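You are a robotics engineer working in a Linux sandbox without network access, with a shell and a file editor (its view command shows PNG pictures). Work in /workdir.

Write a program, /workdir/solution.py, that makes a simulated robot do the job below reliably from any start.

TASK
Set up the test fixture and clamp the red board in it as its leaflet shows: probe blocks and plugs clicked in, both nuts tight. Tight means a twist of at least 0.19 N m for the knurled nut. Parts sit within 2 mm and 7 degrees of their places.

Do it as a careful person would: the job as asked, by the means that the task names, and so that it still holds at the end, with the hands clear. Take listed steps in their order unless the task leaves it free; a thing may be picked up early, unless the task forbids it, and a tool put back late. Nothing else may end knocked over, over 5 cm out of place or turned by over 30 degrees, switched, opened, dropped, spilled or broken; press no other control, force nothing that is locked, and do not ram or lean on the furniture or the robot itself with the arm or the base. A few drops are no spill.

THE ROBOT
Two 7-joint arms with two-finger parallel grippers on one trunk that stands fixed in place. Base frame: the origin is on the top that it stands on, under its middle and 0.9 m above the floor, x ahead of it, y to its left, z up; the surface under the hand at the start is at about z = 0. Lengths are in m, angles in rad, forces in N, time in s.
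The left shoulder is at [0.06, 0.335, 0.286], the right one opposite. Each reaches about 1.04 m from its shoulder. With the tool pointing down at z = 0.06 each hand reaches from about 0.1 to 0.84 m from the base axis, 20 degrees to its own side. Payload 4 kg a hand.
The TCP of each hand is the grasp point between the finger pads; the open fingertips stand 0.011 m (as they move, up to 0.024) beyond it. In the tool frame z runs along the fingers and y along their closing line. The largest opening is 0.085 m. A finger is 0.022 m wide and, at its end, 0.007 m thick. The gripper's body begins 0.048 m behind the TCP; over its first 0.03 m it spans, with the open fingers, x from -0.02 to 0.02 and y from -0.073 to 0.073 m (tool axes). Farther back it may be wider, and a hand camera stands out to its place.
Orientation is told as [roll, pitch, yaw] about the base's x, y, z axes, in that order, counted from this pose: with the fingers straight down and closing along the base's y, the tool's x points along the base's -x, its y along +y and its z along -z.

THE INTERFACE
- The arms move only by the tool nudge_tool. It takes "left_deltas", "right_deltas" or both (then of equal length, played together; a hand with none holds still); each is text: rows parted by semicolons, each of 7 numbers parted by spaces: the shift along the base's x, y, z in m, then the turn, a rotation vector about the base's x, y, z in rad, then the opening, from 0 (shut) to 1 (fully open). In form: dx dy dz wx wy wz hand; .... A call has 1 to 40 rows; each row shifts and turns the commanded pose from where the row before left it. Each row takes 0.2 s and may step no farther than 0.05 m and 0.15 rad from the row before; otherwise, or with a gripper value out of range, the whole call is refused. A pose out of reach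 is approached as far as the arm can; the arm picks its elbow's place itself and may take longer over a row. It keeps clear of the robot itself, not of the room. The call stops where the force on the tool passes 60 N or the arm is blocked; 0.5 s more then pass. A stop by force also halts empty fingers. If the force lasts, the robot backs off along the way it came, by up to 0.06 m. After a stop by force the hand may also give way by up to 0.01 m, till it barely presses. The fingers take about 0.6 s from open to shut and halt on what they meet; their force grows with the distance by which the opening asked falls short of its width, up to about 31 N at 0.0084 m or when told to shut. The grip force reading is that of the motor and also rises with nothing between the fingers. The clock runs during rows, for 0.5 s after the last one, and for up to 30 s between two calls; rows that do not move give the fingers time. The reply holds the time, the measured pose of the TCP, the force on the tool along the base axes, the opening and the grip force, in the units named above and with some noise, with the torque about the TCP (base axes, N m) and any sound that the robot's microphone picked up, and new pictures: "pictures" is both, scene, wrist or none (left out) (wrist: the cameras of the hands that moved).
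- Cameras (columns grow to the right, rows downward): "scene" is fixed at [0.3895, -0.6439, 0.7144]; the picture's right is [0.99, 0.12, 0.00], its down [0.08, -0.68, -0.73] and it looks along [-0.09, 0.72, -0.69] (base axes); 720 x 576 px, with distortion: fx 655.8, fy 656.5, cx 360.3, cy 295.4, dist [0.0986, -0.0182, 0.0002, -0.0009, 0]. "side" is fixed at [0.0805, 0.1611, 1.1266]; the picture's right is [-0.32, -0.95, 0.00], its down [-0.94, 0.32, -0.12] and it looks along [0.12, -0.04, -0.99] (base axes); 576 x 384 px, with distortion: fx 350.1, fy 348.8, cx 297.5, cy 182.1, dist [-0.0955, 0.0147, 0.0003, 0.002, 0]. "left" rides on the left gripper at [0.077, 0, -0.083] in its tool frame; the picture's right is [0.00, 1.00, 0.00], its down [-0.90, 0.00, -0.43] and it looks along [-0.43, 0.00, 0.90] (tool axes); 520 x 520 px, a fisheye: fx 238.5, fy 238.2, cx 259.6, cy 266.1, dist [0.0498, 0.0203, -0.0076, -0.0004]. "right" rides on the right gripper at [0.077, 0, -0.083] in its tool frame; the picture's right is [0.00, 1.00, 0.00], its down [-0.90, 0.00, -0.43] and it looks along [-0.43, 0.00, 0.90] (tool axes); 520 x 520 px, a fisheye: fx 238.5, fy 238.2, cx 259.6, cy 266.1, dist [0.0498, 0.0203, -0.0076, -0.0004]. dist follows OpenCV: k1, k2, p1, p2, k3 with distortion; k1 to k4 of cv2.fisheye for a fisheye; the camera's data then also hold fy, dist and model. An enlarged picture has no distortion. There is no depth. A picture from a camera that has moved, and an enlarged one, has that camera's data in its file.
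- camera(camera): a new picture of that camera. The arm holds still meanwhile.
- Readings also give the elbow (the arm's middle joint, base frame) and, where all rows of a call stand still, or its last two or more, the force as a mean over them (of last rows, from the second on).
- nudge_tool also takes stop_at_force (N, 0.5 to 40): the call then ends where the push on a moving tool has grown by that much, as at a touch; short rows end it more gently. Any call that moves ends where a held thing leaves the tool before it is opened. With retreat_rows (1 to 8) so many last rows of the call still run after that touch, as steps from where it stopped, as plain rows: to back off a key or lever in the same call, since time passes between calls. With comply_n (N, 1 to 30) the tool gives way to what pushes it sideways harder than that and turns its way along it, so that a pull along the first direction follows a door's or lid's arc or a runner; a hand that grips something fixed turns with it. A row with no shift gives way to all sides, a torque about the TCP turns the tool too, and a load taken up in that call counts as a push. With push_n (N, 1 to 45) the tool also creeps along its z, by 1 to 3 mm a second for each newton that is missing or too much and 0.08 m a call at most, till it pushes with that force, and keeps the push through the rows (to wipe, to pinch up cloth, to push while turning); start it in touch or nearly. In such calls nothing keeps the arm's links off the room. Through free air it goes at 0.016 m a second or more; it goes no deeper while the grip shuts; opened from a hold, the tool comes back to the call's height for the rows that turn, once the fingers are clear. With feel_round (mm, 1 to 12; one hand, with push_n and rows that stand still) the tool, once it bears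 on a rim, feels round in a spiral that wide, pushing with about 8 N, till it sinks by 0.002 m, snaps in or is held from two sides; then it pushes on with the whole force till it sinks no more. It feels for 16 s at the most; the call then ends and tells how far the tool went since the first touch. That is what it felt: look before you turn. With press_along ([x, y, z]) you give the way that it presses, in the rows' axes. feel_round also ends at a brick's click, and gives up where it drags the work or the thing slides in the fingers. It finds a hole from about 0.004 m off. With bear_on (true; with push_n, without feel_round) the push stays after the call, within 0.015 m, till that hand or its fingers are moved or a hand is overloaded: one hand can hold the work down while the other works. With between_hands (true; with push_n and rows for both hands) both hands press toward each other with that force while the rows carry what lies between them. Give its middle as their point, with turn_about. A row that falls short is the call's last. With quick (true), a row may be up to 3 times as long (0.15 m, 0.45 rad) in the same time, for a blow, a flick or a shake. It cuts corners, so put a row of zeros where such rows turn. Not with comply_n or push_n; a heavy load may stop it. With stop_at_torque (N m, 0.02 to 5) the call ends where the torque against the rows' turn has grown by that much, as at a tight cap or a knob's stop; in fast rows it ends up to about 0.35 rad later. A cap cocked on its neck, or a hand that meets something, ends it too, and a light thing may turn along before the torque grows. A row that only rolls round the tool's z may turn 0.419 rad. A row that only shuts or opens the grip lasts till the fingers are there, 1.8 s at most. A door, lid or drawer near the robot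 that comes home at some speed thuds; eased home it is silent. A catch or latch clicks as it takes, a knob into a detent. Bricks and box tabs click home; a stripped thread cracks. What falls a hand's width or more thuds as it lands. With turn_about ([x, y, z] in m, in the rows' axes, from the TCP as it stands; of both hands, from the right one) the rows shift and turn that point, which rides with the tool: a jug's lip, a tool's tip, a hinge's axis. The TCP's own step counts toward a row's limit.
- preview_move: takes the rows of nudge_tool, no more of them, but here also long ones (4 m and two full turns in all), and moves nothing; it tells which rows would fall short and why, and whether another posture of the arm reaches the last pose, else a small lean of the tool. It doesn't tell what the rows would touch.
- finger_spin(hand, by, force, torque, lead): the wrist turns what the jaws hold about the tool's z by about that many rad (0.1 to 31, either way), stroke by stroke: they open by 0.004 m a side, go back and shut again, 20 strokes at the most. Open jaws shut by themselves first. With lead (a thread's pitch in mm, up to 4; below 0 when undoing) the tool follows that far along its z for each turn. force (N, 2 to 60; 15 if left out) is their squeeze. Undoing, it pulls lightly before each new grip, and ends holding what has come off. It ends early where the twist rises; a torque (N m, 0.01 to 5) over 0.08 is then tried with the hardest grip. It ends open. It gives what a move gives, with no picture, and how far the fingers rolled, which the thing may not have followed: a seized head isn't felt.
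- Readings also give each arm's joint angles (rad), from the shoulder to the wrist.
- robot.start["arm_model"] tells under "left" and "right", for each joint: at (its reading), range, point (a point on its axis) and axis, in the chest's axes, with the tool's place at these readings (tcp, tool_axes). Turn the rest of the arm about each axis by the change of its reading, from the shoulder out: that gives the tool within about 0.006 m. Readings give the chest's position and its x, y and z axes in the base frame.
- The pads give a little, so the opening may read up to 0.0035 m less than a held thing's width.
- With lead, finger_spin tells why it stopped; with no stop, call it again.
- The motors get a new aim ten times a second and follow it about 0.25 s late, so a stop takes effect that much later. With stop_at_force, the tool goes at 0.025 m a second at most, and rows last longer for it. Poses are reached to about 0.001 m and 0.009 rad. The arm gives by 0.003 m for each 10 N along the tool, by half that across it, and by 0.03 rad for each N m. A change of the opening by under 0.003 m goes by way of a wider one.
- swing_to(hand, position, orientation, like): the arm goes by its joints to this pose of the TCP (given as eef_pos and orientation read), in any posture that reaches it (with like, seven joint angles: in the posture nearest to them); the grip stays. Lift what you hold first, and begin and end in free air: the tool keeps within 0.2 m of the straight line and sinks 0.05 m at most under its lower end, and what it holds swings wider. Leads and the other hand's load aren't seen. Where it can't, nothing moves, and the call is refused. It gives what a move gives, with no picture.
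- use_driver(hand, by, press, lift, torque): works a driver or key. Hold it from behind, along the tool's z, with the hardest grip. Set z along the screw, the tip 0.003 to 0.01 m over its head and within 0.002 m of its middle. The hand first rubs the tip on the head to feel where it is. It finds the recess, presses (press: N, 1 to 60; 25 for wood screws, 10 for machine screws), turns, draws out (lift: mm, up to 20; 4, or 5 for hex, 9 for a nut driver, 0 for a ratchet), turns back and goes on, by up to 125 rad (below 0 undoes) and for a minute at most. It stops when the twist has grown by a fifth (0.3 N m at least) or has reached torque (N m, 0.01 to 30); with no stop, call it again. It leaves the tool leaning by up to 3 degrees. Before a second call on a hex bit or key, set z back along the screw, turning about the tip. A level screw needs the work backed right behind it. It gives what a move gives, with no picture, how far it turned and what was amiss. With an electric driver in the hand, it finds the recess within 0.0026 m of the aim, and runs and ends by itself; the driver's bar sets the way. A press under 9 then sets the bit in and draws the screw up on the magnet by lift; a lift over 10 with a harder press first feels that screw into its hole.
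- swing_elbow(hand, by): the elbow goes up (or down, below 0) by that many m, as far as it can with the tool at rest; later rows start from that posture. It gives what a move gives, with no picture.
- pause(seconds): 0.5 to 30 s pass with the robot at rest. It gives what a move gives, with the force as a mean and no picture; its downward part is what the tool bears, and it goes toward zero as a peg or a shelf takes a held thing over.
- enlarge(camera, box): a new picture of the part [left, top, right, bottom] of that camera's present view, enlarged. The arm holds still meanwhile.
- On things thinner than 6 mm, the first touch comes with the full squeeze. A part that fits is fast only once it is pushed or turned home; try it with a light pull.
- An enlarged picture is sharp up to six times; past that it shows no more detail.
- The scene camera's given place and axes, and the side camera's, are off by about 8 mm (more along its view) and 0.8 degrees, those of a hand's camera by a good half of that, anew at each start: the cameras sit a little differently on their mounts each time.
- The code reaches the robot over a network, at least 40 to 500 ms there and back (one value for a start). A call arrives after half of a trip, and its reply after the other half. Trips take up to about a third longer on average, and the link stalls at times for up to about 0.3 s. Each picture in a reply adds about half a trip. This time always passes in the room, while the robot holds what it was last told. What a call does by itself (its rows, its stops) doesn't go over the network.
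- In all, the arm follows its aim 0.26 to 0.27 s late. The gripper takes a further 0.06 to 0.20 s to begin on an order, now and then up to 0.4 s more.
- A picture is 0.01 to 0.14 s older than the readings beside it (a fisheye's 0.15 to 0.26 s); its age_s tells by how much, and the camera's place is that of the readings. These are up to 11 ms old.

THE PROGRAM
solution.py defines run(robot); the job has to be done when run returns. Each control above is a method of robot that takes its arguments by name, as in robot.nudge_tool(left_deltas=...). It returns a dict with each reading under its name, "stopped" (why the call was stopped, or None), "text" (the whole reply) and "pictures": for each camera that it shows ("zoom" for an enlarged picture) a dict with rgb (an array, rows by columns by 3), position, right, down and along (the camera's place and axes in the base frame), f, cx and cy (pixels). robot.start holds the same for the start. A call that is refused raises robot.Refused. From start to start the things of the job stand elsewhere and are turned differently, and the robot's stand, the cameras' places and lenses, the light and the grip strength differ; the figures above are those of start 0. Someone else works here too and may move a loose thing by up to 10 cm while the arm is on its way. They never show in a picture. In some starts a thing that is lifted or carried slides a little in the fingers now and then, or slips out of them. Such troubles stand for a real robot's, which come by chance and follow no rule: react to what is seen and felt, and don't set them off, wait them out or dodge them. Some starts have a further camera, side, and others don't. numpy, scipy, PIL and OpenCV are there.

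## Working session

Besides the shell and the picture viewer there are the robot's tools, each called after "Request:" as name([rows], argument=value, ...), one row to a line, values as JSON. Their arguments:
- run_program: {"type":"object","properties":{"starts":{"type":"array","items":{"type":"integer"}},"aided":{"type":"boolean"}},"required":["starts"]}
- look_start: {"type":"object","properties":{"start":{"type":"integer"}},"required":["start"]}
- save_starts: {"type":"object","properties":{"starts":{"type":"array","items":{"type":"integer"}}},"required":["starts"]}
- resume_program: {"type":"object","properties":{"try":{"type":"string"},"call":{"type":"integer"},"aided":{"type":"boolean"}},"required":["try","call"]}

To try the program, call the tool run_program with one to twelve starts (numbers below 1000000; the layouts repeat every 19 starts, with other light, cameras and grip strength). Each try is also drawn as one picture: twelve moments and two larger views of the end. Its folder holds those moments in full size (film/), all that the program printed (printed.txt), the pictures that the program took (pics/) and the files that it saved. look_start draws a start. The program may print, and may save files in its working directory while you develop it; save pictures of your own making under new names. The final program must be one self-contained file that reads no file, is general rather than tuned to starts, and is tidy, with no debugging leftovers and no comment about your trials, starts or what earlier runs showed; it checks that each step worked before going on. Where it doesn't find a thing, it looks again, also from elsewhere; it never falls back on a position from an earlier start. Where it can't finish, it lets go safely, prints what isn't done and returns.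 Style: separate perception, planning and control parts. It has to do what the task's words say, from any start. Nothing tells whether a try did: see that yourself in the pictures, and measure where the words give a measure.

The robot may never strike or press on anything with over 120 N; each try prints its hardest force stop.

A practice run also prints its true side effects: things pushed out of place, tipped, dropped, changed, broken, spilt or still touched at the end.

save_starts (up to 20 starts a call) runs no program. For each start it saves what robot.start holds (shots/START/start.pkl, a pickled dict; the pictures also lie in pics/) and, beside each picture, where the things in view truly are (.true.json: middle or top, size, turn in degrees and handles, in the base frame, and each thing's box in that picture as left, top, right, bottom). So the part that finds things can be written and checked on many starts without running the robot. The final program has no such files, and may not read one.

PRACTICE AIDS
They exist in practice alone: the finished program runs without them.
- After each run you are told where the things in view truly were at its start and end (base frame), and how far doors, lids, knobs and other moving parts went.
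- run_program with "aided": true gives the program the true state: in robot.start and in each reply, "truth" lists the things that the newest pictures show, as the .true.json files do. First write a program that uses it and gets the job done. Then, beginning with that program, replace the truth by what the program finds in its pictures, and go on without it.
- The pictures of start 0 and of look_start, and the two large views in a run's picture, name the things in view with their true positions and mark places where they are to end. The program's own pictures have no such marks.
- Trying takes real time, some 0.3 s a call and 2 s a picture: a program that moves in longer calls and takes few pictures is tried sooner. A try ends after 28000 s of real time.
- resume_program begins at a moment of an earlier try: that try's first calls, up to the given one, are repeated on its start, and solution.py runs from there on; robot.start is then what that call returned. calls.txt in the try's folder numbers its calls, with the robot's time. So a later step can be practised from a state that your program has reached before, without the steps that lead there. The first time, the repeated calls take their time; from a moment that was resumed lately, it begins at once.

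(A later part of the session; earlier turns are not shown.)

```bash
cd /workdir && cat src/d_find.py src/d_search.py
```

```text
# ======================================================================================================================
# Perception: measuring the fixture and the parts
# ======================================================================================================================

LIKELY, SURE = 0.27, 0.5


class Chart:
    """A grid of places on the bench between two corners: its rows follow x and its columns y."""

    def __init__(self, low, high, pitch):
        self.low, self.high, self.pitch = np.array(low[:2]), np.array(high[:2]), pitch
        self.shape = tuple(((self.high - self.low) / pitch).astype(int) + 1)

    def places(self, cells, level=0.0):
        flat = self.low + np.asarray(cells) * self.pitch
        return np.concatenate([flat, np.full_like(flat[..., :1], level)], -1)

    def points(self, level=0.0):
        return self.places(np.moveaxis(np.indices(self.shape), 0, -1), level)

    def raised(self, image, eye, level):
        """An image of the chart as seen from the eye, redrawn for things at this level."""
        scale, foot = eye[2] / (eye[2] - level), (eye[:2] - self.low) / self.pitch
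        warp = np.c_[scale * np.eye(2), (1 - scale) * foot[::-1]]
        return cv2.warpAffine(image, warp, self.shape[::-1], flags=cv2.INTER_LINEAR | cv2.WARP_INVERSE_MAP)


def matches(hsv, colour):
    hue, tolerance, *limits = COLOURS[colour]
    within = (hsv[..., 1:] >= limits[::2]) & (hsv[..., 1:] <= limits[1::2])
    return within.all(-1) & (np.abs((hsv[..., 0] - hue + 180) % 360 - 180) <= tolerance)


def spot_fixture(views):
    """The fixture's rough pose, from the colours of its deck and its ledge, and how well they match."""
    chart = Chart((0, -0.7), (0.8, 0.95), 5 * MM)
    patch = Chart((-0.14, -0.14), (0.1401, 0.1401), chart.pitch).points()
    best = Fit(np.eye(4))
    for view in views:
        points = chart.points(0.03)
        hsv, shown = view.colours(points), view.shows(points)
        deck, ledge = ((matches(hsv, colour) & shown).astype(np.float32) for colour in ("deck", "ledge"))
        for yaw in np.radians(np.arange(0, 360, 6)):
            x, y, _ = np.moveaxis(patch @ turn(yaw * Z), -1, 0)
            on_deck, on_ledge = (abs(x) < 0.107) & (abs(y - 0.018) < 0.058), (abs(x) < 0.11) & (abs(y + 0.063) < 0.022)
            score = (cv2.filter2D(deck, -1, (on_deck - 0.5 * ~on_deck) / on_deck.sum())
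                     + cv2.filter2D(ledge, -1, on_ledge / on_ledge.sum())) / 2
            if score.max() > best.score:
                best = Fit(frame(chart.places(np.unravel_index(score.argmax(), score.shape)), turn(yaw * Z)), score.max())
    return best


def around(shape, pose, margin):
    """The corners of a level box that holds the shape with this margin."""
    points = apply(pose, shape.hull)
    return np.array(list(itertools.product(*zip(points.min(0) - margin * (X + Y), points.max(0) + margin * (X + Y)))))


def sought(views, shape, pose, steps, grain, yaws=(0,)):
    """The pose, turned by one of the yaws and shifted by one of the steps, in which the shape matches the views best."""
    poses = [nudged(shape, pose, np.r_[0, 0, 0, 0, 0, yaw]) for yaw in yaws]
    scores = np.array([slide(views, shape, turned, steps, grain) for turned in poses])
    best, step = np.unravel_index(scores.argmax(), scores.shape)
    return shifted(poses[best], steps[step])


def overhead(wide, tiles, chart):
    """One view, as of a camera that looks straight down on the chart, from the enlarged tiles of a wide picture.

    Each tile has its own exposure, which is matched to that of the wide picture.
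    """
    eye, size = wide.eye, chart.shape[::-1]
    total, weights = np.zeros((*chart.shape, 3), np.float32), np.zeros(chart.shape, np.float32)
    corners = np.array([(0.2, 0.2), (0.2, 0.8), (0.8, 0.8), (0.8, 0.2)], np.float32) * len(wide.rgb)
    spots = np.moveaxis(np.mgrid[10:len(wide.rgb):8, 10:len(wide.rgb):8], 0, -1).astype(float)
    ramp = np.minimum(np.arange(len(wide.rgb)), np.arange(len(wide.rgb))[::-1]).clip(0, 25).astype(np.float32)
    for tile in tiles:
        own, seen = tile.sample(tile.rgb, spots) + 1.0, wide.sample(wide.rgb, wide.project(eye + tile.rays(spots))) + 1.0
        bright = (seen.min(-1) >= np.percentile(seen.min(-1), 60)) & (seen.max(-1) > 0.4 * wide.white.max())
        gain = np.median((seen / own)[bright], axis=0) if bright.any() else np.ones(3)
        cells = (tile.on_level(corners, 0)[:, :2] - chart.low) / chart.pitch
        warp = cv2.getPerspectiveTransform(corners, cells[:, ::-1].astype(np.float32))
        weight = cv2.warpPerspective(np.minimum.outer(ramp, ramp), warp, size)
        total += cv2.warpPerspective(tile.rgb * gain.astype(np.float32), warp, size) * weight[..., None]
        weights += weight
    cy, cx = (eye[:2] - chart.low) / chart.pitch
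    picture = {"position": eye, "right": Y, "down": X, "along": -Z, "f": eye[2] / chart.pitch, "cx": cx, "cy": cy,
               "rgb": (total / (weights[..., None] + 1e-6)).clip(0, 255).astype(np.uint8)}
    return View(picture, cover=wide.cover, white=wide.white, filled=weights > 4)


def fit_fixture(views, pose, reach):
    """The fixture's pose on the bench: near the given one or, if it fits much better there, anywhere within reach."""
    freedom = np.array([0.002, 0.002, 0.12 * MM, 0.0005, 0.0005, 0.004 + reach])
    near = refine(views, FIXTURE, pose, freedom, 3 * MM)
    if near.score > SURE + 0.1:
        return near
    far = refine(views, FIXTURE, sought(views, FIXTURE, pose, grid(reach, reach / 8), reach / 8), freedom, 3 * MM)
    return far if far.score > near.score + 0.08 else near


def calibrate(groups, fixture):
    """From one group of views of the fixture for each camera: how the cameras sit on their mounts, the fixture's pose,
    and how many of the views showed it."""
    def unpack(values):
        mounts = [frame(v[:3] * 4 * MM, turn(v[3:] * 0.007)) for v in values[3:].reshape(-1, 6)]
        return mounts, frame(fixture[:3, 3] * [1, 1, 0] + [*values[:2] * 0.02, 0], turn(Z * values[2] * 0.1) @ fixture[:3, :3])

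    def misses(values):
        mounts, pose = unpack(values)
        return np.concatenate([values] + [o.moved(o.view.pose @ inverse(o.view.given @ mounts[k]) @ pose) * weight
                                          for k, o, weight in seen])

    values = np.zeros(3 + 6 * len(groups))
    for reach in (20 * MM, 6 * MM):
        (mounts, pose), seen = unpack(values), []
        for k, view in [(k, view) for k, group in enumerate(groups) for view in group]:
            view.pose = view.given @ mounts[k]
            start = sought([view], FIXTURE, pose, grid(reach, reach / 8), reach / 8, np.arange(-2, 3) * reach)
            fit = refine([view], FIXTURE, start, np.array([0.005, 0.005, 0.005, 0.01, 0.01, 0.03]), 4 * MM)
            if fit.score > 0.5 and fit.count > 0.4 * len(FIXTURE.points):
                outline = Outline(view, FIXTURE, fit.pose)
                seen.append((k, outline, view.pixel_size(pose[:3, 3]) / (0.3 * MM) * np.sqrt(6 / len(outline.points))))
        values = least_squares(misses, values, loss="soft_l1", f_scale=2).x
    return (*unpack(values), len(seen))


def fit_loose(views, kind, pose, reach):
    """The pose of a loose part, starting within reach of the given one.  It is taken to lie flat if that fits as well."""
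    shape, spin = kind.shape, 0 if kind.round else 0.1
    start = sought(views, shape, pose, grid(reach, 1 * MM), 1 * MM) if reach else pose
    if kind.large:
        start = refine(views, shape, start, np.array([0.005, 0.005, 0.008, 0.15, 0.15, 0.1]), 8 * MM).pose
    free = refine(views, shape, start, np.array([0.003, 0.003, 0.003, 0.1, 0.1, spin]), 2.5 * MM, pose[:3, :3])
    up = free.pose[2, :3]
    rest = unit(up * [1, 1, 0]) if kind.round and abs(up[2]) < 0.7 else np.sign(up) * (np.abs(up) == np.abs(up).max())
    flat = shape.resting(free.pose[:3, :3] @ turn_onto(rest, up), *apply(free.pose, shape.middle)[:2])
    if gap(flat, free.pose)[0] < 4 * MM:
        flat = refine(views, shape, flat, np.array([0.002, 0.002, 0.001, 0, 0, 0.05 if rest[2] < 0.7 else spin]), 1.5 * MM)
        if flat.score > free.score - 0.08:
            return Fit(shape.resting(flat.pose[:3, :3], *apply(flat.pose, shape.middle)[:2]), flat.score, flat.count)
    return free


def lies_flat(kind, pose):
    """Whether a part rests squarely on the bench itself."""
    up = np.abs(pose[2, :3])
    return (up.max() > 0.999 or kind.round and up[2] < 0.02) and apply(pose, kind.shape.hull)[:, 2].min() < 1 * MM


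def colour_share(views, kind, colour, pose):
    """How much of a part at this pose has the colour."""
    foot, top, length, width = np.array(kind.hold) * MM
    inside = np.array(list(itertools.product((-0.28, 0, 0.28), repeat=3)))
    points = inside * [0.17, 0.09, 0] if kind is BOARD else kind.core + inside * [length, width, top - foot]
    points = apply(pose, points)
    found = [matches(view.colours(points), colour)[view.shows(points)] for view in views]
    return np.concatenate([[False], *found]).mean()


def placings(views, kind, rotation, seed, grain, count):
    """The (score, pose) pairs, well apart, in which a part with this rotation matches the views best near the seed."""
    pose = frame(seed - rotation @ kind.core, rotation)
    level = apply(pose, kind.shape.hull)[:, 2].min()
    levels = (0, TRAY * MM) if level < 0.02 else (0, level - 3 * MM, level + 3 * MM)
    flat = grid(7 * grain, grain)
    steps = np.vstack([flat + (other - level) * Z for other in levels])
    scores = slide(views[:3], kind.shape, pose, steps, grain) * (1 - 0.1 * (length_of(steps[:, :2]) / (7 * grain)) ** 2)
    for _ in range(count):
        best = scores.argmax()
        yield scores[best], shifted(pose, steps[best])
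        scores[length_of(steps[:, :2] - steps[best, :2]) < 3 * grain] = 0


def recognise(views, kind, colour, seed):
    """The best fit of a part near the seed, in any of the ways in which it can lie.  Its colour counts in its score."""
    grain, spin = (3 * MM, np.pi / 24) if kind.large else (1.6 * MM, np.pi / 10)
    best = Fit(np.eye(4))
    for way in ("standing", "lying", "leaning"):
        if way == "leaning":
            rotations = [pose[:3, :3] @ turn(0.25 * side * axis) for side in SIDES for axis in (X, Y) if best.score > 0.2
                         for pose in (best.pose, best.pose @ frame(rotation=turn(np.pi * Z)))[:1 + (kind.yaws == 1)]]
        else:
            rotations = [turn(yaw * Z) @ rest for rest in (kind.rests if way == "lying" else [np.eye(3)])
                         for yaw in np.arange(0, 6.28 / (kind.yaws if abs(rest[2, 2]) > 0.5 else 1), spin)]
        trials = [trial for rotation in rotations
                  for trial in placings(views, kind, rotation, seed, grain, 3 if len(rotations) < 3 else 1)]
        for score, pose in sorted(trials, key=lambda trial: -trial[0])[:3]:
            share = 0.5 + 0.5 * min(1, colour_share(views, kind, colour, pose) / 0.6)
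            if 1.4 * score * share > max(best.score, LIKELY):
                fit = fit_loose(views, kind, pose, 0)
                best = max(best, Fit(fit.pose, fit.score * share, fit.count), key=lambda f: f.score)
        if best.score > (SURE if way == "standing" else (SURE + LIKELY) / 2):
            break
    return best


def fit_tumbled(views, kind, seed):
    """The best fit of a part that may lie at any angle near the seed, but not inside the things that cover the views."""
    grain, spin, lowest = (3 * MM, 0.17, 0.6) if kind.large else (1.8 * MM, 0.35, -1)
    heights = np.linspace(lowest, 1, 160 if kind.round else 25 if kind.large else 70)
    axes = [turn(2.4 * k * Z) @ [np.sqrt(1 - z * z), 0, z] for k, z in enumerate(heights)]
    solids = views[-1].cover + [(BENCH, np.eye(4))]
    steps = np.vstack([grid(6 * grain, grain) + 1.5 * k * grain * Z for k in range(-3, 4)])
    free, trials = distance_from(solids, seed + steps) > 4 * MM, []
    for axis, yaw in itertools.product(axes, np.arange(0, 6.28 / kind.yaws, spin)):
        rotation = turn_onto(Z, axis) @ turn(yaw * Z)
        pose = frame(seed - rotation @ kind.core, rotation)
        scores = slide(views, kind.shape, pose, steps, grain) * free
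        trials.append((scores.max(), shifted(pose, steps[scores.argmax()])))
    trials = [pose for _, pose in sorted(trials, key=lambda trial: -trial[0])
              if distance_from(solids, apply(pose, kind.shape.hull)).min() > -3 * grain]
    fits = [fit_loose(views, kind, pose, 0) for pose in trials[:20]]
    most = max([fit.count for fit in fits], default=0)
    return max(fits, key=lambda fit: fit.score * min(fit.count, 0.8 * most), default=Fit(np.eye(4)))


def confirm(views, kind, colour, pose):
    """The fit of a part in close views, where it is thought to have this pose.

    It may lie otherwise, or the other way round.  The score is nil if the last view shows that it has gone.
    """
    best = fit_loose(views, kind, pose, 8 * MM)
    if best.score < SURE:
        best = max(best, recognise(views, kind, colour, apply(pose, kind.core)), key=lambda fit: fit.score)
    if best.score < kind.fair + 0.05 * (not lies_flat(kind, best.pose)):
        other = fit_tumbled(views, kind, apply(pose, kind.core))
        if other.score > max(best.score + 0.05, kind.fair):
            best = other
    core, level = apply(best.pose, kind.core), apply(best.pose, kind.shape.hull)[:, 2].min()
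    for axis in {BOARD: [Z], PLATE: [], SLEEVE: []}.get(kind, [X, Y]):
        flipped = kind.shape.resting(best.pose[:3, :3] @ turn(np.pi * axis), 0, 0, level)
        other = fit_loose(views, kind, shifted(flipped, (core - apply(flipped, kind.core)) * [1, 1, 0]), 0)
        if other.score > best.score + 0.03:
            best = other
    latest = refine(views[-1:], kind.shape, best.pose, np.array([0.001, 0.001, 0, 0, 0, 0]), 2.5 * MM)
    if latest.score < LIKELY or COLOURS[colour][2] > 0.2 and colour_share(views[-1:], kind, colour, best.pose) < 0.2:
        best.score = 0.0
    return best


def fit_held(view, kind, pose, tool):
    """The pose of a held part, which is thought to have this one.  It can have shifted or turned between the pads.

    One view hardly tells how far it is along the line of sight: a large shift is rather taken for a slide downward.
    """
    def merit(fit):
        moved = apply(fit.pose, kind.core) - apply(pose, kind.core)
        doubt = min(0.2, 60 * length_of(moved[:2])) + 12 * abs(moved[2]) + 1.2 * gap(fit.pose, pose)[1]
        return fit.score * min(fit.count, near.count) * (1 - doubt)

    level = unit(tool[:3, 1] * [1, 1, 0])
    axes = np.array([np.cross(level, Z), level, Z]).T
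    freedom = np.array([0.002, 0.001, 0.0001, 0.003, 0.03 if kind.large else 0.008, 0.004])
    near = refine([view], kind.shape, pose, freedom, 2.5 * MM, axes)
    if near.score > SURE + 0.05 and gap(near.pose, pose)[0] < 2 * MM:
        return near
    swings = [frame(tool[:3, 3], turn(level * swing)) @ shifted(pose, -tool[:3, 3]) for swing in np.arange(-3, 4) * 0.1]
    slides = np.outer(np.arange(-12, 13) * MM, axes[:, 0]), np.outer(np.arange(16) * MM, -Z)
    starts = [sought([view], kind.shape, swung, steps, 1 * MM) for swung in swings for steps in slides]
    return max(near, *(refine([view], kind.shape, start, freedom, 2.5 * MM, axes) for start in starts), key=merit)


def fit_seated(views, kind, seat):
    """The fit of a part that is to be in its seat.  It keeps the seat's height: standing too high shows as standing beside."""
    return refine(views, kind.shape, seat, np.array([0.001, 0.001, 0, 0.003, 0.003, 0 if kind.round else 0.005]), 2.5 * MM)


# ======================================================================================================================
# Perception: searching the bench
# ======================================================================================================================

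def find_furnishings(views, middle, fixture):
    """The things that stand round the fixture, as (shape, pose) pairs."""
    found = [(FIXTURE, fixture)]
    for shape, place, stance, reach in FURNISHINGS:
        start, steps = frame(apply(middle, place), stance), grid(reach, 0.006)
        steps = steps[distance_from(found, apply(start, shape.middle) + steps) > 0.4 * np.ptp(shape.hull, axis=0)[:2].min()]
        start = sought(views, shape, start, steps, 0.006, np.arange(-9, 10) * 0.05 if shape is not SPOOL else [0])
        fit = refine(views, shape, start, np.array([0.01, 0.01, 0.001, 0.002, 0.01, 0.05]), 0.01)
        if fit.score > LIKELY:
            found.append((shape, fit.pose))
    return found[1:] + [(LEAFLET_STAND, pose) for shape, pose in found if shape is LEAFLET]


# The order of the search: large and plainly coloured things first, so that their details are not taken for parts.
FAMILIES = [[(BOARD, "red")], [(PLATE, "dark")], [(PLUG, "purple")], [(BLOCK, "red")], [(BLOCK, "blue")],
            [(BLOCK, "orange")], [(BLOCK, "yellow"), (NUT, "yellow")], [(SLEEVE, "black")],
            [(PIN, "steel"), (POST, "white")], [(PLUG, "white")]]


def patchiness(mask, blur):
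    """How much each place of the mask is the middle of a patch of this size, rather than of a line or a wide field."""
    smooth = cv2.GaussianBlur(mask, (0, 0), blur)
    xx, xy, yy = (cv2.Sobel(smooth, -1, *order, scale=-blur ** 2 / 4) for order in ((2, 0), (1, 1), (0, 2)))
    return (xx + yy - np.hypot(xx - yy, 2 * xy)).clip(0)


@dataclass
class Sighting:
    belief: float
    sort: tuple
    pose: np.ndarray


class Search:
    """Overhead views of a chart, searched for parts among the known things.  At the doubts none was found before."""

    LEVELS = np.array([6, 12, 18, 24, 30, 37, 44, 52, 62, 75, 90]) * MM

    def __init__(self, views, chart, known, doubts):
        self.views, self.chart = views, Chart(chart.low, chart.high, 3 * chart.pitch)
        self.known, self.doubts = list(known), doubts
        self.layers, points, rough = [], self.chart.points(), self.chart.points()[::3, ::3]
        for view in views:
            view.cover += [(shape, pose) for shape, pose in known if shape is LEAFLET_STAND]
            weight = np.clip((0.72 - np.linalg.norm(rough - view.eye, axis=-1)) / 0.25, 0, 1) * view.shows(rough, 2 * MM)
            weight = cv2.erode(cv2.resize(weight.astype(np.float32), self.chart.shape[::-1]), np.ones((5, 5)))
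            grey = cv2.GaussianBlur(np.log(view.rgb.mean(2, dtype=np.float32) + 25), (0, 0), 1.2)
            sharp = np.clip((np.abs(cv2.Laplacian(grey, -1)) - 0.003) / 0.005, 0, 1)
            hsv = view.colours(points)
            bench = cv2.blur(matches(hsv, "pale").astype(np.float32), (21, 21))
            self.layers.append((view.eye, hsv, cv2.blur(sharp, (3, 3))[::3, ::3].copy(), bench, weight))
            view.cover += known

    def seeds(self, colour, size):
        """The (vote, point) pairs, best first, at which the views agree on a patch of this colour and about this radius.

        Pale things are told from the pale bench by their sharp edges, and the plate's dark handle by the pane round it.
        """
        window = np.ones([2 * int(size / self.chart.pitch) + 1] * 2)
        totals = np.zeros((len(self.LEVELS), *self.chart.shape, 2), np.float32)
        for eye, hsv, sharp, bench, weight in self.layers:
            mask = matches(hsv, colour).astype(np.float32)
            if colour == "pale":
                mask = np.maximum(sharp * cv2.erode(mask, np.ones((3, 3))), mask * (bench < 0.4))
            else:
                mask = cv2.morphologyEx(mask, cv2.MORPH_CLOSE, window[:len(window) // 2, :len(window) // 2])
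            patches = patchiness(mask * (weight > 0), 0.75 * size / self.chart.pitch)
            ground = cv2.blur(matches(hsv, "pane").astype(np.float32), (31, 31)) if colour == "dark" else bench
            layer = np.dstack([patches * (0.3 + 0.7 * ground) * weight, weight])
            for total, level in zip(totals, self.LEVELS):
                total += self.chart.raised(layer, eye, level)
        votes = totals[..., 0] / (totals[..., 1] + 0.5) * (1 - 5 * self.LEVELS[:, None, None])
        best, levels = votes.max(0), self.LEVELS[votes.argmax(0)]
        peaks = zip(*np.nonzero((best >= cv2.dilate(best, window)) & (best > 0.012)))
        return [(best[cell], self.chart.places(cell, levels[cell])) for cell in sorted(peaks, key=lambda cell: -best[cell])]

    def nearest(self, point, radius):
        """The views that show the point best, cut down to its surroundings."""
        views = [view for view in self.views if view.shows(point + 8 * MM * Z + grid(0.01, 0.01)).mean() > 0.6]
        return [view.around(point, radius) for view in sorted(views, key=lambda view: np.linalg.norm(view.eye - point))[:4]]

    def credit(self, fit, kind):
        """How far a fit is believed: less if it is mostly hidden, not upright, sunk in, afloat, or in doubt."""
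        core, hull = apply(fit.pose, kind.core), apply(fit.pose, kind.shape.hull)
        support = min(hull[:, 2].min(), distance_from(self.known, hull).min())
        flaws = (0.04 * (tilt(fit.pose) > 0.1) + 0.08 * (support < -3.5 * MM) + 0.2 * (support > 6 * MM)
                 + 0.1 * sum(length_of(core - doubt) < 0.012 for doubt in self.doubts))
        return (fit.score * min(1, fit.count / len(kind.shape.points)) - flaws) * (distance_from(self.known, core) > 1 * MM)

    def is_free(self, seed):
        return distance_from([thing for thing in self.known if thing[0] not in (LARGE_TRAY, SMALL_TRAY)], seed) > 4 * MM

    def sight(self, family, count):
        """Sightings of a family of look-alikes at the best seeds, until so many are found."""
        kind, colour = family[0]
        size = {BOARD: 0.04, PLATE: 0.018, PLUG: 0.015, BLOCK: 0.012}.get(kind, 0.009)
        seeds = self.seeds("pale" if colour in ("steel", "white") else colour, size)
        likely, sure, least_vote = 0, 0, 0
        for vote, seed in itertools.islice(((vote, seed) for vote, seed in seeds if self.is_free(seed)), 7 + 3 * count):
            if sure >= count or likely >= count and vote < 0.5 * least_vote:
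                break
            views = self.nearest(seed, 0.025 + kind.shape.reach)
            fit, sort = max(((recognise(views, *sort, seed), sort) for sort in family), key=lambda pair: pair[0].score)
            belief = self.credit(fit, sort[0])
            if belief > LIKELY:
                yield Sighting(belief, sort, fit.pose)
                likely, sure, least_vote = likely + 1, sure + (belief > SURE), vote
                self.known += [(sort[0].shape, fit.pose)] * int(belief > (LIKELY + SURE) / 2)

    def find(self, wanted):
        """Sightings of the wanted parts, best first."""
        sightings = []
        for family in FAMILIES:
            count = sum(part.sort in family for part in wanted)
            if count:
                sightings += self.sight(family, count)
        return sorted(sightings, key=lambda sighting: -sighting.belief)
```

```bash
cd /workdir && sed -n 1,260p src/e_plan.py
```

```text
# ======================================================================================================================
# Planning: the arm's reach, room for the hand, grips and routes
# ======================================================================================================================

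UPPER_ARM, FOREARM, HAND = 0.4208, 0.3143, 0.3095
FULL_OPENING, HALF_PAD = 0.085, 0.011
PLAY_TO_TAKE, PLAY_TO_LEAVE = 9 * MM, 5 * MM
HOVER, STANDOFF, LOOKOUT = 0.05, 0.012, 0.3
ROW_SHIFT, ROW_TURN = 0.04, 0.13
TOOL_DOWN = np.diag([1.0, -1.0, -1.0])
CAMERA = frame([0.077, 0, -0.083], turn(-0.4462 * Y) @ turn(Z * np.pi / 2))
# The part of the bench that is surveyed, about the fixture's y.  The room beyond it is taken to be occupied.
WORK_AREA = np.array([(-0.07, -0.48, 0), (0.66, 0.48, 0)])
BEYOND = Shape(boxes=[(700, 900 * a, 0, 400, 1000, 600) for a in SIDES] + [(1000, 0, 0, 400, 440, 2400)], pitch=5000)
MAST = Shape(rounds=[(0, 0, 0, 110, 72), (-30, 0, 0, 800, 45)], pitch=50)
OWN_BASE, OTHER_BASE = (Shape(rounds=[(0, 0, 0, 220, 48), (0, 0, 220, top, 62)], pitch=50) for top in (340, 450))
LINKS = [Shape(rounds=[(0, 0, -50, length / MM + 50, 55)], pitch=50) for length in (UPPER_ARM, FOREARM, HAND)]
HAND_BULK = Shape(rounds=[(0, 0, -170, 25, 105)], pitch=50)
# The robot refuses to bring these balls, which fill the fully open gripper, into the columns of its trunk and arms.
GUARD = np.array([(0, 43, 1, 15), (0, -43, 1, 15), (0, 58, -45, 17), (0, -58, -45, 17), (0, 0, -88, 52)]) * MM
COLUMNS = np.array([(0, 0, 45), (65, 333, 53), (65, -333, 53)]) * MM


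def fingertip(width):
    """How far the fingertips stand beyond the TCP at this opening."""
    return np.sqrt(0.0575 ** 2 - (width / 2 - 0.0055) ** 2) - 0.033


def fingers(width):
    """The pieces of the gripper that stand in its own camera's view, in the tool's frame."""
    half, tip = width / 2 / MM, fingertip(width) / MM
    return Shape(boxes=[(0, 0, -100, -48, 42, 150)]
                 + [(0, a * (half + 6.5), tip - 43, tip, 22.5, 13.5) for a in SIDES]
                 + [(0, a * (half + 20), -70, tip - 37, 40, 39) for a in SIDES], pitch=50)


OPEN_FINGERS = fingers(FULL_OPENING)


def hand_balls(width, held=None):
    """Balls that fill the hand and what it holds, in the tool's frame: rows of x, y, z, radius and the wanted margin."""
    half, tip = width / 2 / MM, fingertip(width) / MM
    balls = [(0, 0, -68, 22, 12), (-38, 0, -97, 19, 15), (52, 0, -100, 19, 15), (83, 0, -97, 22, 15)]
    balls += [(0, 0, z, 40, 18) for z in (-125, -165, -205)] + [(0, 0, z, 53, 20) for z in (-260, -310)]
    for a in SIDES:
        balls += [(x, a * (half + 3.5), tip - back, 3.5, 1.5) for x in (-7.5, 0, 7.5) for back in (3.5, 10)]
        balls += [(x, a * (half + 6.5), tip - back, 6.5, 3) for x in (-5, 5) for back in (12, 20, 28, 36)]
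        balls += [(x, a * (half + 18), tip - 50, 13, 5) for x in (-4, 4)]
        balls += [(0, a * (half / 2 + 35), -52, 18, 10), (0, a * 48, -77, 21, 12), (60, a * 26, -150, 23, 15)]
    balls = np.array(balls) * MM
    if held is None:
        return balls
    shape, in_hand = held
    points = apply(in_hand, shape.points[::max(1, len(shape.points) // 40)])
    return np.vstack([balls, np.c_[points, np.tile([0, 0.015], (len(points), 1))]])


def carried(poses, points):
    """The points of the tool's frame at each of the poses."""
    return points @ poses[:, :3, :3].transpose(0, 2, 1) + poses[:, None, :3, 3]


def room(solids, centres, radii, margins):
    """The least clearance of each set of balls from the solids, as a share of the wanted margin."""
    clearance = np.full(centres.shape[:-1], np.inf)
    for shape, pose in solids:
        near = np.linalg.norm(centres - apply(pose, shape.middle), axis=-1) < shape.reach + radii + 3 * margins
        if near.any():
            distance = shape.distance(apply(inverse(pose), centres[near])) - np.broadcast_to(radii, near.shape)[near]
            clearance[near] = np.minimum(clearance[near], distance)
    return (clearance / margins).min(-1)


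class Arm:
    """An arm with its elbow up.  Its state is its wrist's pan, radius and height, and the tool's lean (two) and spin."""

    # The hard and the comfortable range of the upper arm's lift, the elbow's bend and the wrist's twist, bend and roll.
    LIMITS = np.array([(0.04, 0.25, 1.6, 2.0), (0.22, 0.55, 2.3, 2.48), (-2.0, -1.3, 1.3, 2.0), (0.12, 0.4, 1.75, 1.98),
                       (-2.9, -2.5, 2.5, 2.9)]).T

    def __init__(self, shoulder):
        self.shoulder = shoulder

    def joints(self, poses):
        """The pan, and the five angles that LIMITS lists, for each of the poses."""
        wrist = poses[:, :3, 3] - HAND * poses[:, :3, 2] - self.shoulder
        pan = heading(wrist)
        bend = np.arccos(np.clip(((wrist ** 2).sum(1) - UPPER_ARM ** 2 - FOREARM ** 2) / (2 * UPPER_ARM * FOREARM), -1, 1))
        lift = (np.arctan2(np.hypot(wrist[:, 0], wrist[:, 1]), wrist[:, 2])
                - np.arctan2(FOREARM * np.sin(bend), UPPER_ARM + FOREARM * np.cos(bend)))
        tool = Rotation.from_euler("ZY", np.c_[pan, lift + bend]).inv().as_matrix() @ poses[:, :3, :3]
        return pan, np.c_[lift, bend, heading(tool[:, :, 2]), np.arccos(np.clip(tool[:, 2, 2], -1, 1)),
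                          np.arctan2(-tool[:, 2, 1], tool[:, 2, 0])]

    def strain(self, poses):
        """How far the joints leave their comfortable range, or the gripper nears the robot's body: 1 is the limit."""
        angles = self.joints(poses)[1]
        lowest, low, high, highest = self.LIMITS
        gaps = length_of(carried(poses, GUARD[:, :3])[..., None, :2] - COLUMNS[:, :2]) - COLUMNS[:, 2] - GUARD[:, 3:]
        return np.c_[(low - angles) / (low - lowest), (angles - high) / (highest - high),
                     1.4 - 100 * gaps.min((1, 2))].clip(0).max(1)

    def elbows(self, poses):
        pan, angles = self.joints(poses)
        lift = angles[:, 0]
        return self.shoulder + UPPER_ARM * np.c_[np.sin(lift) * np.cos(pan), np.sin(lift) * np.sin(pan), np.cos(lift)]

    def solids(self, pose, elbow=None):
        """This arm as an obstacle to the other one."""
        elbow = self.elbows(pose[None])[0] if elbow is None else elbow
        points = [self.shoulder, elbow, apply(pose, -HAND * Z), pose[:3, 3]]
        return [(HAND_BULK, pose)] + [(link, frame(a, turn_onto(Z, unit(b - a))))
                                      for link, a, b in zip(LINKS, points, points[1:])]

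    def room(self, poses, balls, solids):
        elbows, wrists = self.elbows(poses)[:, None], carried(poses, -HAND * Z[None])
        shares = np.array([0.25, 0.5, 0.75])[:, None]
        links = np.hstack([elbows + shares * 0.7 * (self.shoulder - elbows), elbows, elbows + shares * (wrists - elbows)])
        sizes = np.vstack([balls[:, 3:], np.tile([0.055, 0.05], (links.shape[1], 1))])
        return room(solids, np.hstack([carried(poses, balls[:, :3]), links]), *sizes.T)

    def cost(self, poses, balls, solids):
        """The cost of standing at each of the poses: infinite where the arm cannot or the hand has no room."""
        strain = self.strain(poses)
        cost = np.where(strain < 1, strain ** 2, np.inf)
        if (strain < 1).any():
            free = self.room(poses[strain < 1], balls, solids)
            cost[strain < 1] += np.where(free > 0.15, 2 * (1 - free).clip(0) ** 2, np.inf)
        return cost

    def state(self, pose):
        wrist = apply(pose, -HAND * Z) - self.shoulder
        rotation = turn(-heading(wrist) * Z) @ pose[:3, :3]
        lean = turn_onto(-Z, rotation[:, 2])
        return np.r_[heading(wrist), np.hypot(*wrist[:2]), wrist[2], turn_vector(lean)[:2], heading(lean.T @ rotation[:, 0])]

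    def poses(self, states):
        pan, radius, height, lean_x, lean_y, spin = states.T
        poses = np.tile(np.eye(4), (len(states), 1, 1))
        poses[:, :3, :3] = (Rotation.from_rotvec(np.outer(pan, Z)) * Rotation.from_rotvec(np.c_[lean_x, lean_y, 0 * pan])
                            * Rotation.from_rotvec(np.outer(spin, Z))).as_matrix() @ TOOL_DOWN
        poses[:, :3, 3] = self.shoulder + np.c_[radius * np.cos(pan), radius * np.sin(pan), height] + HAND * poses[:, :3, 2]
        return poses

    def aloft(self, pans, radii, spins):
        """Poses with the tool pointing down, high enough to clear all that stands on the bench."""
        return self.poses(np.array([(pan, radius, LOOKOUT + HAND - self.shoulder[2], 0, 0, spin)
                                    for pan, radius, spin in itertools.product(pans, radii, spins)]))

    def path(self, stops):
        """Poses one row apart through the states.  The upper arm leans no less on the way than at its ends."""
        stops = np.array(stops)
        states = np.vstack([np.linspace(a, b, 25) for a, b in zip(stops, stops[1:])])
        lift = min(self.LIMITS[1, 0], *self.joints(self.poses(stops[[0, -1]]))[1][:, 0])
        farthest = max(0.715, *np.hypot(*stops[[0, -1], 1:3].T))
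        rise = states[:, 2] - UPPER_ARM * np.cos(lift)
        states[:, 1] = np.clip(states[:, 1], UPPER_ARM * np.sin(lift) + np.sqrt((FOREARM ** 2 - rise ** 2).clip(0)),
                               np.sqrt(farthest ** 2 - states[:, 2] ** 2))
        poses = self.poses(states)
        shifts = np.linalg.norm(np.diff(poses[:, :3, 3], axis=0), axis=1)
        turns = Rotation.from_matrix(poses[1:, :3, :3] @ poses[:-1, :3, :3].transpose(0, 2, 1)).magnitude()
        rows = np.r_[0, np.cumsum(np.maximum(shifts / ROW_SHIFT, turns / ROW_TURN) + 1e-9)]
        marks = np.linspace(0, rows[-1], int(rows[-1]) + 2)[1:]
        return self.poses(np.array([np.interp(marks, rows, column) for column in states.T]).T)

    def route(self, start, goal, balls, solids):
        """The cheapest way up, across and down from the start to the goal, or None."""
        best, least = None, np.inf
        balls = np.c_[balls[:, :4], balls[:, 4].clip(0.025)]
        tight = self.room(np.array([start, goal]), balls, solids)
        for height, detour in itertools.product((0, 0.1, 0.135, 0.17, 0.21, 0.27, 0.32), (False, True)):
            up, down = (self.state(shifted(pose, Z * max(0.025 * np.clip(1 - free, 0, 1), height - pose[2, 3])))
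                        for pose, free in zip((start, goal), tight))
            across = [np.r_[up[0], 0.42, up[2:]], np.r_[down[0], 0.42, down[2:]]] if detour else []
            poses = self.path([self.state(start), up, *across, down, self.state(goal)])
            between = (poses + np.vstack([start[None], poses[:-1]])) / 2
            free = self.room(np.vstack([poses, between]), balls, solids)
            cost = 0.03 * len(poses) + 3 * ((1 - free).clip(0) ** 2).sum() + (self.strain(poses) ** 2).mean()
            if free.min() >= min(0.3, *tight) - 0.05 and cost < least:
                best, least = poses, cost
        return best


def equals(kind, pose):
    """The poses in which a part of this kind lies as it does in the given one."""
    return np.array([pose @ frame(rotation=turn(Z * 2 * np.pi * k / kind.yaws)) for k in range(kind.yaws)])


@dataclass
class Grip:
    """The tool's pose in the part's frame, the width between the pads, the opening before, and how poor the grip is.

    short is how far above its seat the part has to be let go, because the fingers reach so far down on it.
    """
    tool: np.ndarray
    width: float
    opening: float
    cost: float
    short: float


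def faces(kind, up, endwise, askew):
    """The ways to close on a part: the closing line, the thickness, points of the face that the pads meet, and a cost.

    endwise adds the ends of a lying part, and askew the ways across its corners.
    """
    foot, top, length, width = np.array(kind.hold) * MM
    if kind.round:
        ways = [(turn(Z * (heading(up) + k * np.pi / 12)) @ X, width, 0, 0) for k in range(24)]
    else:
        ways = [(a * Y, width, min(length, 16 * MM), 0) for a in SIDES]
        ways += [(a * X, length, min(width, 16 * MM), 0.3) for a in SIDES if kind is not PLATE]
    for closing, thickness, span, cost in ways:
        yield closing, thickness, np.array([u * np.cross(Z, closing) + z * Z for z in np.linspace(foot, top, 9)
                                            for u in np.linspace(-span / 2, span / 2, 7)]), cost
    if endwise:
        for a in SIDES:
            yield a * Z, np.ptp(kind.shape.hull[:, 2]), kind.shape.middle + grid(3 * MM, 1.5 * MM), 0.5
    if askew and not kind.large:
        for k in range(24):
            closing = turn(up * k * np.pi / 12) @ turn_onto(Z, up) @ X
            spread = (kind.shape.hull - kind.core) @ closing
            middle = kind.core + closing * (spread.min() + spread.max()) / 2
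            yield closing, np.ptp(spread), middle + grid(3 * MM, 1.5 * MM, np.cross(up, closing), up), 1.5


def pad_place(face, across, back, floors, offsets):
    """Where the fingertips cover most of the face and stay above the floors, which are (up, level) pairs.

    Returns the middle of the fingertips' edge and the share of the face that the pads cover.
    """
    tips = face.mean(0) + np.outer(offsets, across)
    depths = [(tips @ up - HALF_PAD * abs(across @ up) - level) / (back @ up) for up, level in floors]
    tips -= np.outer(np.min(depths, axis=0), back)
    away = face - tips[:, None]
    shares = (np.clip((HALF_PAD - np.abs(away @ across)) / (3 * MM), 0, 1) * np.clip(away @ back / (3 * MM), 0, 1)).mean(1)
    best = np.argmax(shares - 4 * np.abs(offsets))
    return tips[best], shares[best]


def grips(kind, pose, goal, seating, cramped):
    """The grips by which a part can be taken from its pose and be seated, or else be laid down, as in the goal.

    For a cramped place there are also grips with less play, off the middle, high enough to clear a tray, and askew.
    """
    ups = pose[2, :3], goal[2, :3]
    short = 4 * MM if seating and kind in (PIN, POST) and ups[0][2] < 0.7 else 0
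    floors = [(up, (kind.shape.hull @ up).min() + 1.2 * MM) for up in ups]
    if seating or ups[0][2] > 0.7:
        floors.append((Z, kind.floor * MM - short))
    centred = seating and kind is NUT
    manners = [(floors, np.zeros(1) if centred else np.arange(-5, 6) * 2 * MM)]
    if cramped:
        manners += [(floors, np.array([a * 6 * MM])) for a in SIDES if not centred]
        manners += [(floors + [(ups[0], (TRAY + 1.5) * MM - pose[2, 3])], manners[0][1])]
    endwise = kind.round and max(abs(up[2]) for up in ups) < 0.3
    for closing, thickness, face, cost in faces(kind, ups[0], endwise, cramped and not seating):
        if abs(closing @ ups[0]) > (0.45 if abs(ups[0][2]) > 0.8 else 0.2) or abs(closing @ ups[1]) > 0.2:
```

```bash
cd /workdir && sed -n 261,499p src/e_plan.py
```

```text
            continue
        for lean in [0] if centred else np.radians(np.arange(-63, 64, 9)):
            back = turn(closing * lean) @ unit(ups[1] - (ups[1] @ closing) * closing)
            across, leans = np.cross(back, closing), np.arccos(np.clip([back @ up for up in ups], -1, 1))
            for manner in manners if leans.max() < 1.12 else []:
                tip, share = pad_place(face, across, back, *manner)
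                tool = frame(tip + fingertip(thickness) * back, np.array([across, closing, -back]).T)
                flaws = cost + 0.6 * leans[0] ** 2 + 1.2 * leans[1] ** 2 + 2 * (1 - share) ** 2
                if share > 0.2:
                    yield Grip(tool, thickness, thickness + PLAY_TO_TAKE, flaws, short)
                if share > 0.2 and cramped:
                    yield Grip(tool, thickness, thickness + PLAY_TO_LEAVE, flaws + 0.4, short)


@dataclass
class Transfer:
    """How an arm takes a part from where it lies to a goal, which is its seat or else a place on the bench."""
    arm: Arm
    seating: bool
    grip: Grip
    pick: np.ndarray
    goal: np.ndarray
    cost: float


def stop_cost(arm, poses, width, rise, solids):
    """The cost of coming down from the height rise to each of the poses, with the fingers opened to this width."""
    above = poses.copy()
    above[:, 2, 3] += rise
    strain = arm.strain(above)
    return arm.cost(poses, hand_balls(width), solids) + np.where(strain < 1, 0.5 * strain ** 2, np.inf)


def plan_transfer(arm, choices, kind, pose, goals, solids, seating, failed):
    """The cheapest transfer of a part, by one of the grips, to one of the goals, which differ by their yaw; or None.

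    Picks like those that have failed cost more.
    """
    picks = np.array([pose @ grip.tool for grip in choices])
    costs = np.array([grip.cost + sum(other is arm and gap(pick, before)[1] < 0.4 for other, before in failed)
                      for grip, pick in zip(choices, picks)])
    for opening in {grip.opening for grip in choices}:
        same = np.array([grip.opening == opening for grip in choices])
        costs[same] += stop_cost(arm, picks[same], opening, HOVER, solids)
    best, rise = None, max(0.025, kind.entry * MM + STANDOFF)
    for k in np.argsort(costs):
        if costs[k] >= (best.cost if best else np.inf):
            break
        grip = choices[k]
        places = goals @ shifted(grip.tool, grip.short * Z)
        totals = costs[k] + stop_cost(arm, places, grip.width + PLAY_TO_LEAVE, rise, solids)
        totals += 0.03 * np.abs(arm.joints(places)[1][:, 4] - arm.joints(picks[[k]])[1][0, 4])
        if totals.min() < (best.cost if best else np.inf):
            best = Transfer(arm, seating, grip, picks[k], goals[totals.argmin()], totals.min())
    return best


def viewpoints(arm, target, distance, solids):
    """Tool poses whose camera looks straight at the target from this distance, and their costs."""
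    leans = [0 * Z] + [size * turn(Z * k * np.pi / 4) @ X for size in (0.3, 0.6, 0.85) for k in range(8)]
    poses, costs = [], []
    for lean, k in itertools.product(leans, range(12)):
        rotation = turn(lean) @ turn(Z * k * np.pi / 6) @ TOOL_DOWN
        sight = rotation @ CAMERA[:3, 2]
        if sight[2] < -0.6:
            poses.append(frame(target - distance * sight - rotation @ CAMERA[:3, 3], rotation))
            costs.append(0.5 * lean @ lean)
    poses = np.array(poses)
    return poses, costs + arm.cost(poses, hand_balls(FULL_OPENING), solids)


def sight(pose, places, solids):
    """How well, from 0 to 1, the camera of a hand at this pose sees each of the places."""
    camera = pose @ CAMERA
    eye = camera[:3, 3]
    distances = np.linalg.norm(places - eye, axis=1)
    seen = (places - eye) @ camera[:3, 2] > 0.56 * distances
    for shape, place in [*solids, (OPEN_FINGERS, pose)]:
        back = inverse(place)
        seen &= ~shape.hides(apply(back, places), apply(back, eye), margin=0.01)
    return seen * np.clip((0.64 - distances) / 0.15, 0, 1)


def choose_lookouts(poses, places, solids, times, used):
    """The indices of a few poses that together see each place so many times, from other sides than the used eyes."""
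    sights = np.array([sight(pose, places, solids) for pose in poses])
    eyes = (poses @ CAMERA)[:, :3, 3]
    wanted, chosen = np.minimum(times, sights.sum(0)), []
    while len(chosen) < 8:
        fresh = np.ones(len(poses))
        for eye in used:
            fresh *= 1 - 0.5 * np.exp(-(np.linalg.norm(eyes - eye, axis=1) / 0.06) ** 2)
        for k in chosen:
            fresh *= 1 - np.exp(-(np.linalg.norm(eyes - eyes[k], axis=1) / 0.1) ** 2)
        gains = fresh * (np.minimum(sights, wanted) * (1 + wanted)).mean(1)
        if gains.max() < 0.1:
            break
        chosen.append(gains.argmax())
        wanted = (wanted - sights[chosen[-1]]).clip(0)
    return chosen


class World:
    """What is known of the bench, and the plans that follow from it."""

    def __init__(self, arms, fixture):
        self.arms, self.fixture, self.middle = arms, fixture, frame(fixture[1, 3] * Y)
        self.area = apply(self.middle, WORK_AREA)
        self.parts = leaflet_steps()
        self.furnishings = [(BENCH, frame(0.22 * Z))]
        self.doubts = []

    def seat(self, part):
        return self.fixture @ part.home

    def known_parts(self, but=None):
        """The parts as (shape, pose) pairs."""
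        return [(part.kind.shape, self.seat(part) if part.seated else part.pose)
                for part in self.parts if part is not but and part.pose is not None]

    def things(self, but=None):
        return [(FIXTURE, self.fixture)] + self.known_parts(but)

    def body(self, arm=None):
        return [(MAST, np.eye(4))] + [(OWN_BASE if each is arm else OTHER_BASE, frame(each.shoulder * [1, 1, 0]))
                                      for each in self.arms]

    def solids(self, arm, but=None):
        """All that an arm has to keep clear of, except for the other arm's links, which can make way."""
        return [(BENCH, np.eye(4)), (BEYOND, self.middle)] + self.body(arm) + self.furnishings + self.things(but)

    def misfit(self, part):
        return part.misfit(inverse(self.fixture) @ part.pose)

    def in_place(self, part):
        """Whether a part stands in its seat, be it pushed home or not."""
        beside, above, angle = self.misfit(part)
        upright = angle < (0.25 if part.kind.round else 0.1)
        return part.seated or upright and beside < 5 * MM and above < 0.7 * part.kind.entry * MM

    def loosen(self, part):
        """Notes that a catch let go while this part was seated: those near it have to be pushed home again."""
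        for other in self.parts:
            near = length_of((self.seat(other) - self.seat(part))[:3, 3]) < 0.05
            if other.fast and other.kind.clicks and near and not part.kind.large:
                other.pose, other.fast, other.seated = self.seat(other), False, False

    def lost(self):
        return [part for part in self.parts if part.pose is None]

    def lose(self, part, place):
        part.pose, part.place, part.vague, part.fast, part.seated = None, place, False, False, False

    def doubt(self, part):
        """Gives up a part's pose, and will trust a sighting at that place less."""
        self.doubts.append(apply(part.pose, part.kind.core))
        self.lose(part, self.doubts[-1])

    def note(self, sightings):
        """Gives each lost part the best sighting of its sort."""
        for sighting in sightings:
            part = next((part for part in self.lost() if part.sort == sighting.sort), None)
            if part and distance_from(self.things(), apply(sighting.pose, part.kind.core)) > 1 * MM:
                part.pose = sighting.pose

    def transfer(self, part, pose, goals, seating, but, busy=None):
        """The cheapest transfer by either arm, or None.  It costs a little to change from the busy arm to the other."""
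        for cramped in (False, True):
            choices = list(grips(part.kind, pose, goals[0], seating, cramped))
            plans = [plan_transfer(arm, choices, part.kind, pose, goals, self.solids(arm, but), seating, part.failed_grips)
                     for arm in self.arms if choices]
            best = min(filter(None, plans), key=lambda plan: plan.cost + 0.25 * (plan.arm is not busy), default=None)
            if best and best.cost < 1:
                break
        return best

    def spots(self, part):
        """A few free places on the bench, well apart and near the fixture, on which to lay a part down."""
        places = Chart((0.16, -0.34), (0.54, 0.3), 0.02).points(0.008).reshape(-1, 3) + self.middle[:3, 3]
        space = distance_from(self.body() + self.furnishings + self.things(part), places) - part.kind.shape.reach
        merits = np.minimum(space, 0.06) - 0.1 * length_of(places - self.fixture[:3, 3]) - (space < 0)
        for _ in range(5):
            best = places[merits.argmax()]
            yield best[:2]
            merits[length_of(places - best) < 0.09] -= 1

    def remainder(self, part, pose):
        """The cost of seating a part from a pose on the bench, for which it may first have to be stood upright."""
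        plan = self.transfer(part, pose, equals(part.kind, self.seat(part)), True, part)
        if not plan and tilt(pose) > 0.8:
            plan = self.transfer(part, pose, equals(part.kind, frame(pose[:3, 3] * [1, 1, 0])), False, part)
        return plan.cost + 1.5 * (not plan.seating) if plan else 6

    def detour(self, part, busy):
        """The cost of going by way of the bench, and the first transfer for that.

        The part is stood upright there if it can be.  Otherwise it is laid on its side, or just moved to a freer place.
        """
        kind, plans = part.kind, []
        rests = [(np.eye(3), 1.2)] + [(ON_SIDE[0], 4)] * int(tilt(part.pose) > 0.8) + [(part.pose[:3, :3], np.inf)]
        for rest, enough in rests:
            upright = rest[2, 2] == 1
            for spot, k in itertools.product(self.spots(part), range(-(-4 // kind.yaws) if upright else 4)):
                goal = kind.shape.resting(turn(Z * k * np.pi / 2) @ rest, *spot)
                first = self.transfer(part, part.pose, equals(kind, goal) if upright else goal[None], False, part, busy)
                if first:
                    plans.append((first.cost + self.remainder(part, first.goal), first))
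                    if plans[-1][0] < enough:
                        break
            if plans:
                break
        return min(plans, key=lambda plan: plan[0], default=(np.inf, None))

    def plan(self, part, busy):
        """The next transfer of a part, or None.

        A vague part is first laid on the bench.  Of two like parts, each gets the seat that suits it better.
        """
        def direct(target, source):
            return self.transfer(target, source.pose, equals(target.kind, self.seat(target)), True, source, busy)

        def cost(plan):
            return plan.cost if plan else 10

        best = direct(part, part)
        if best and self.in_place(part):
            return best
        if part.vague:
            return self.detour(part, busy)[1] or best
        for twin in self.parts:
            if twin is not part and twin.sort == part.sort and twin.pose is not None and not self.in_place(twin):
                swapped = direct(part, twin)
                if cost(swapped) + cost(direct(twin, part)) < cost(best) + cost(direct(twin, twin)) - 0.3:
                    best, part.pose, twin.pose = swapped, twin.pose, part.pose
        if cost(best) > 3:
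            total, detour = self.detour(part, busy)
            if total + 1 < (best.cost if best else np.inf):
                return detour
        return best
```

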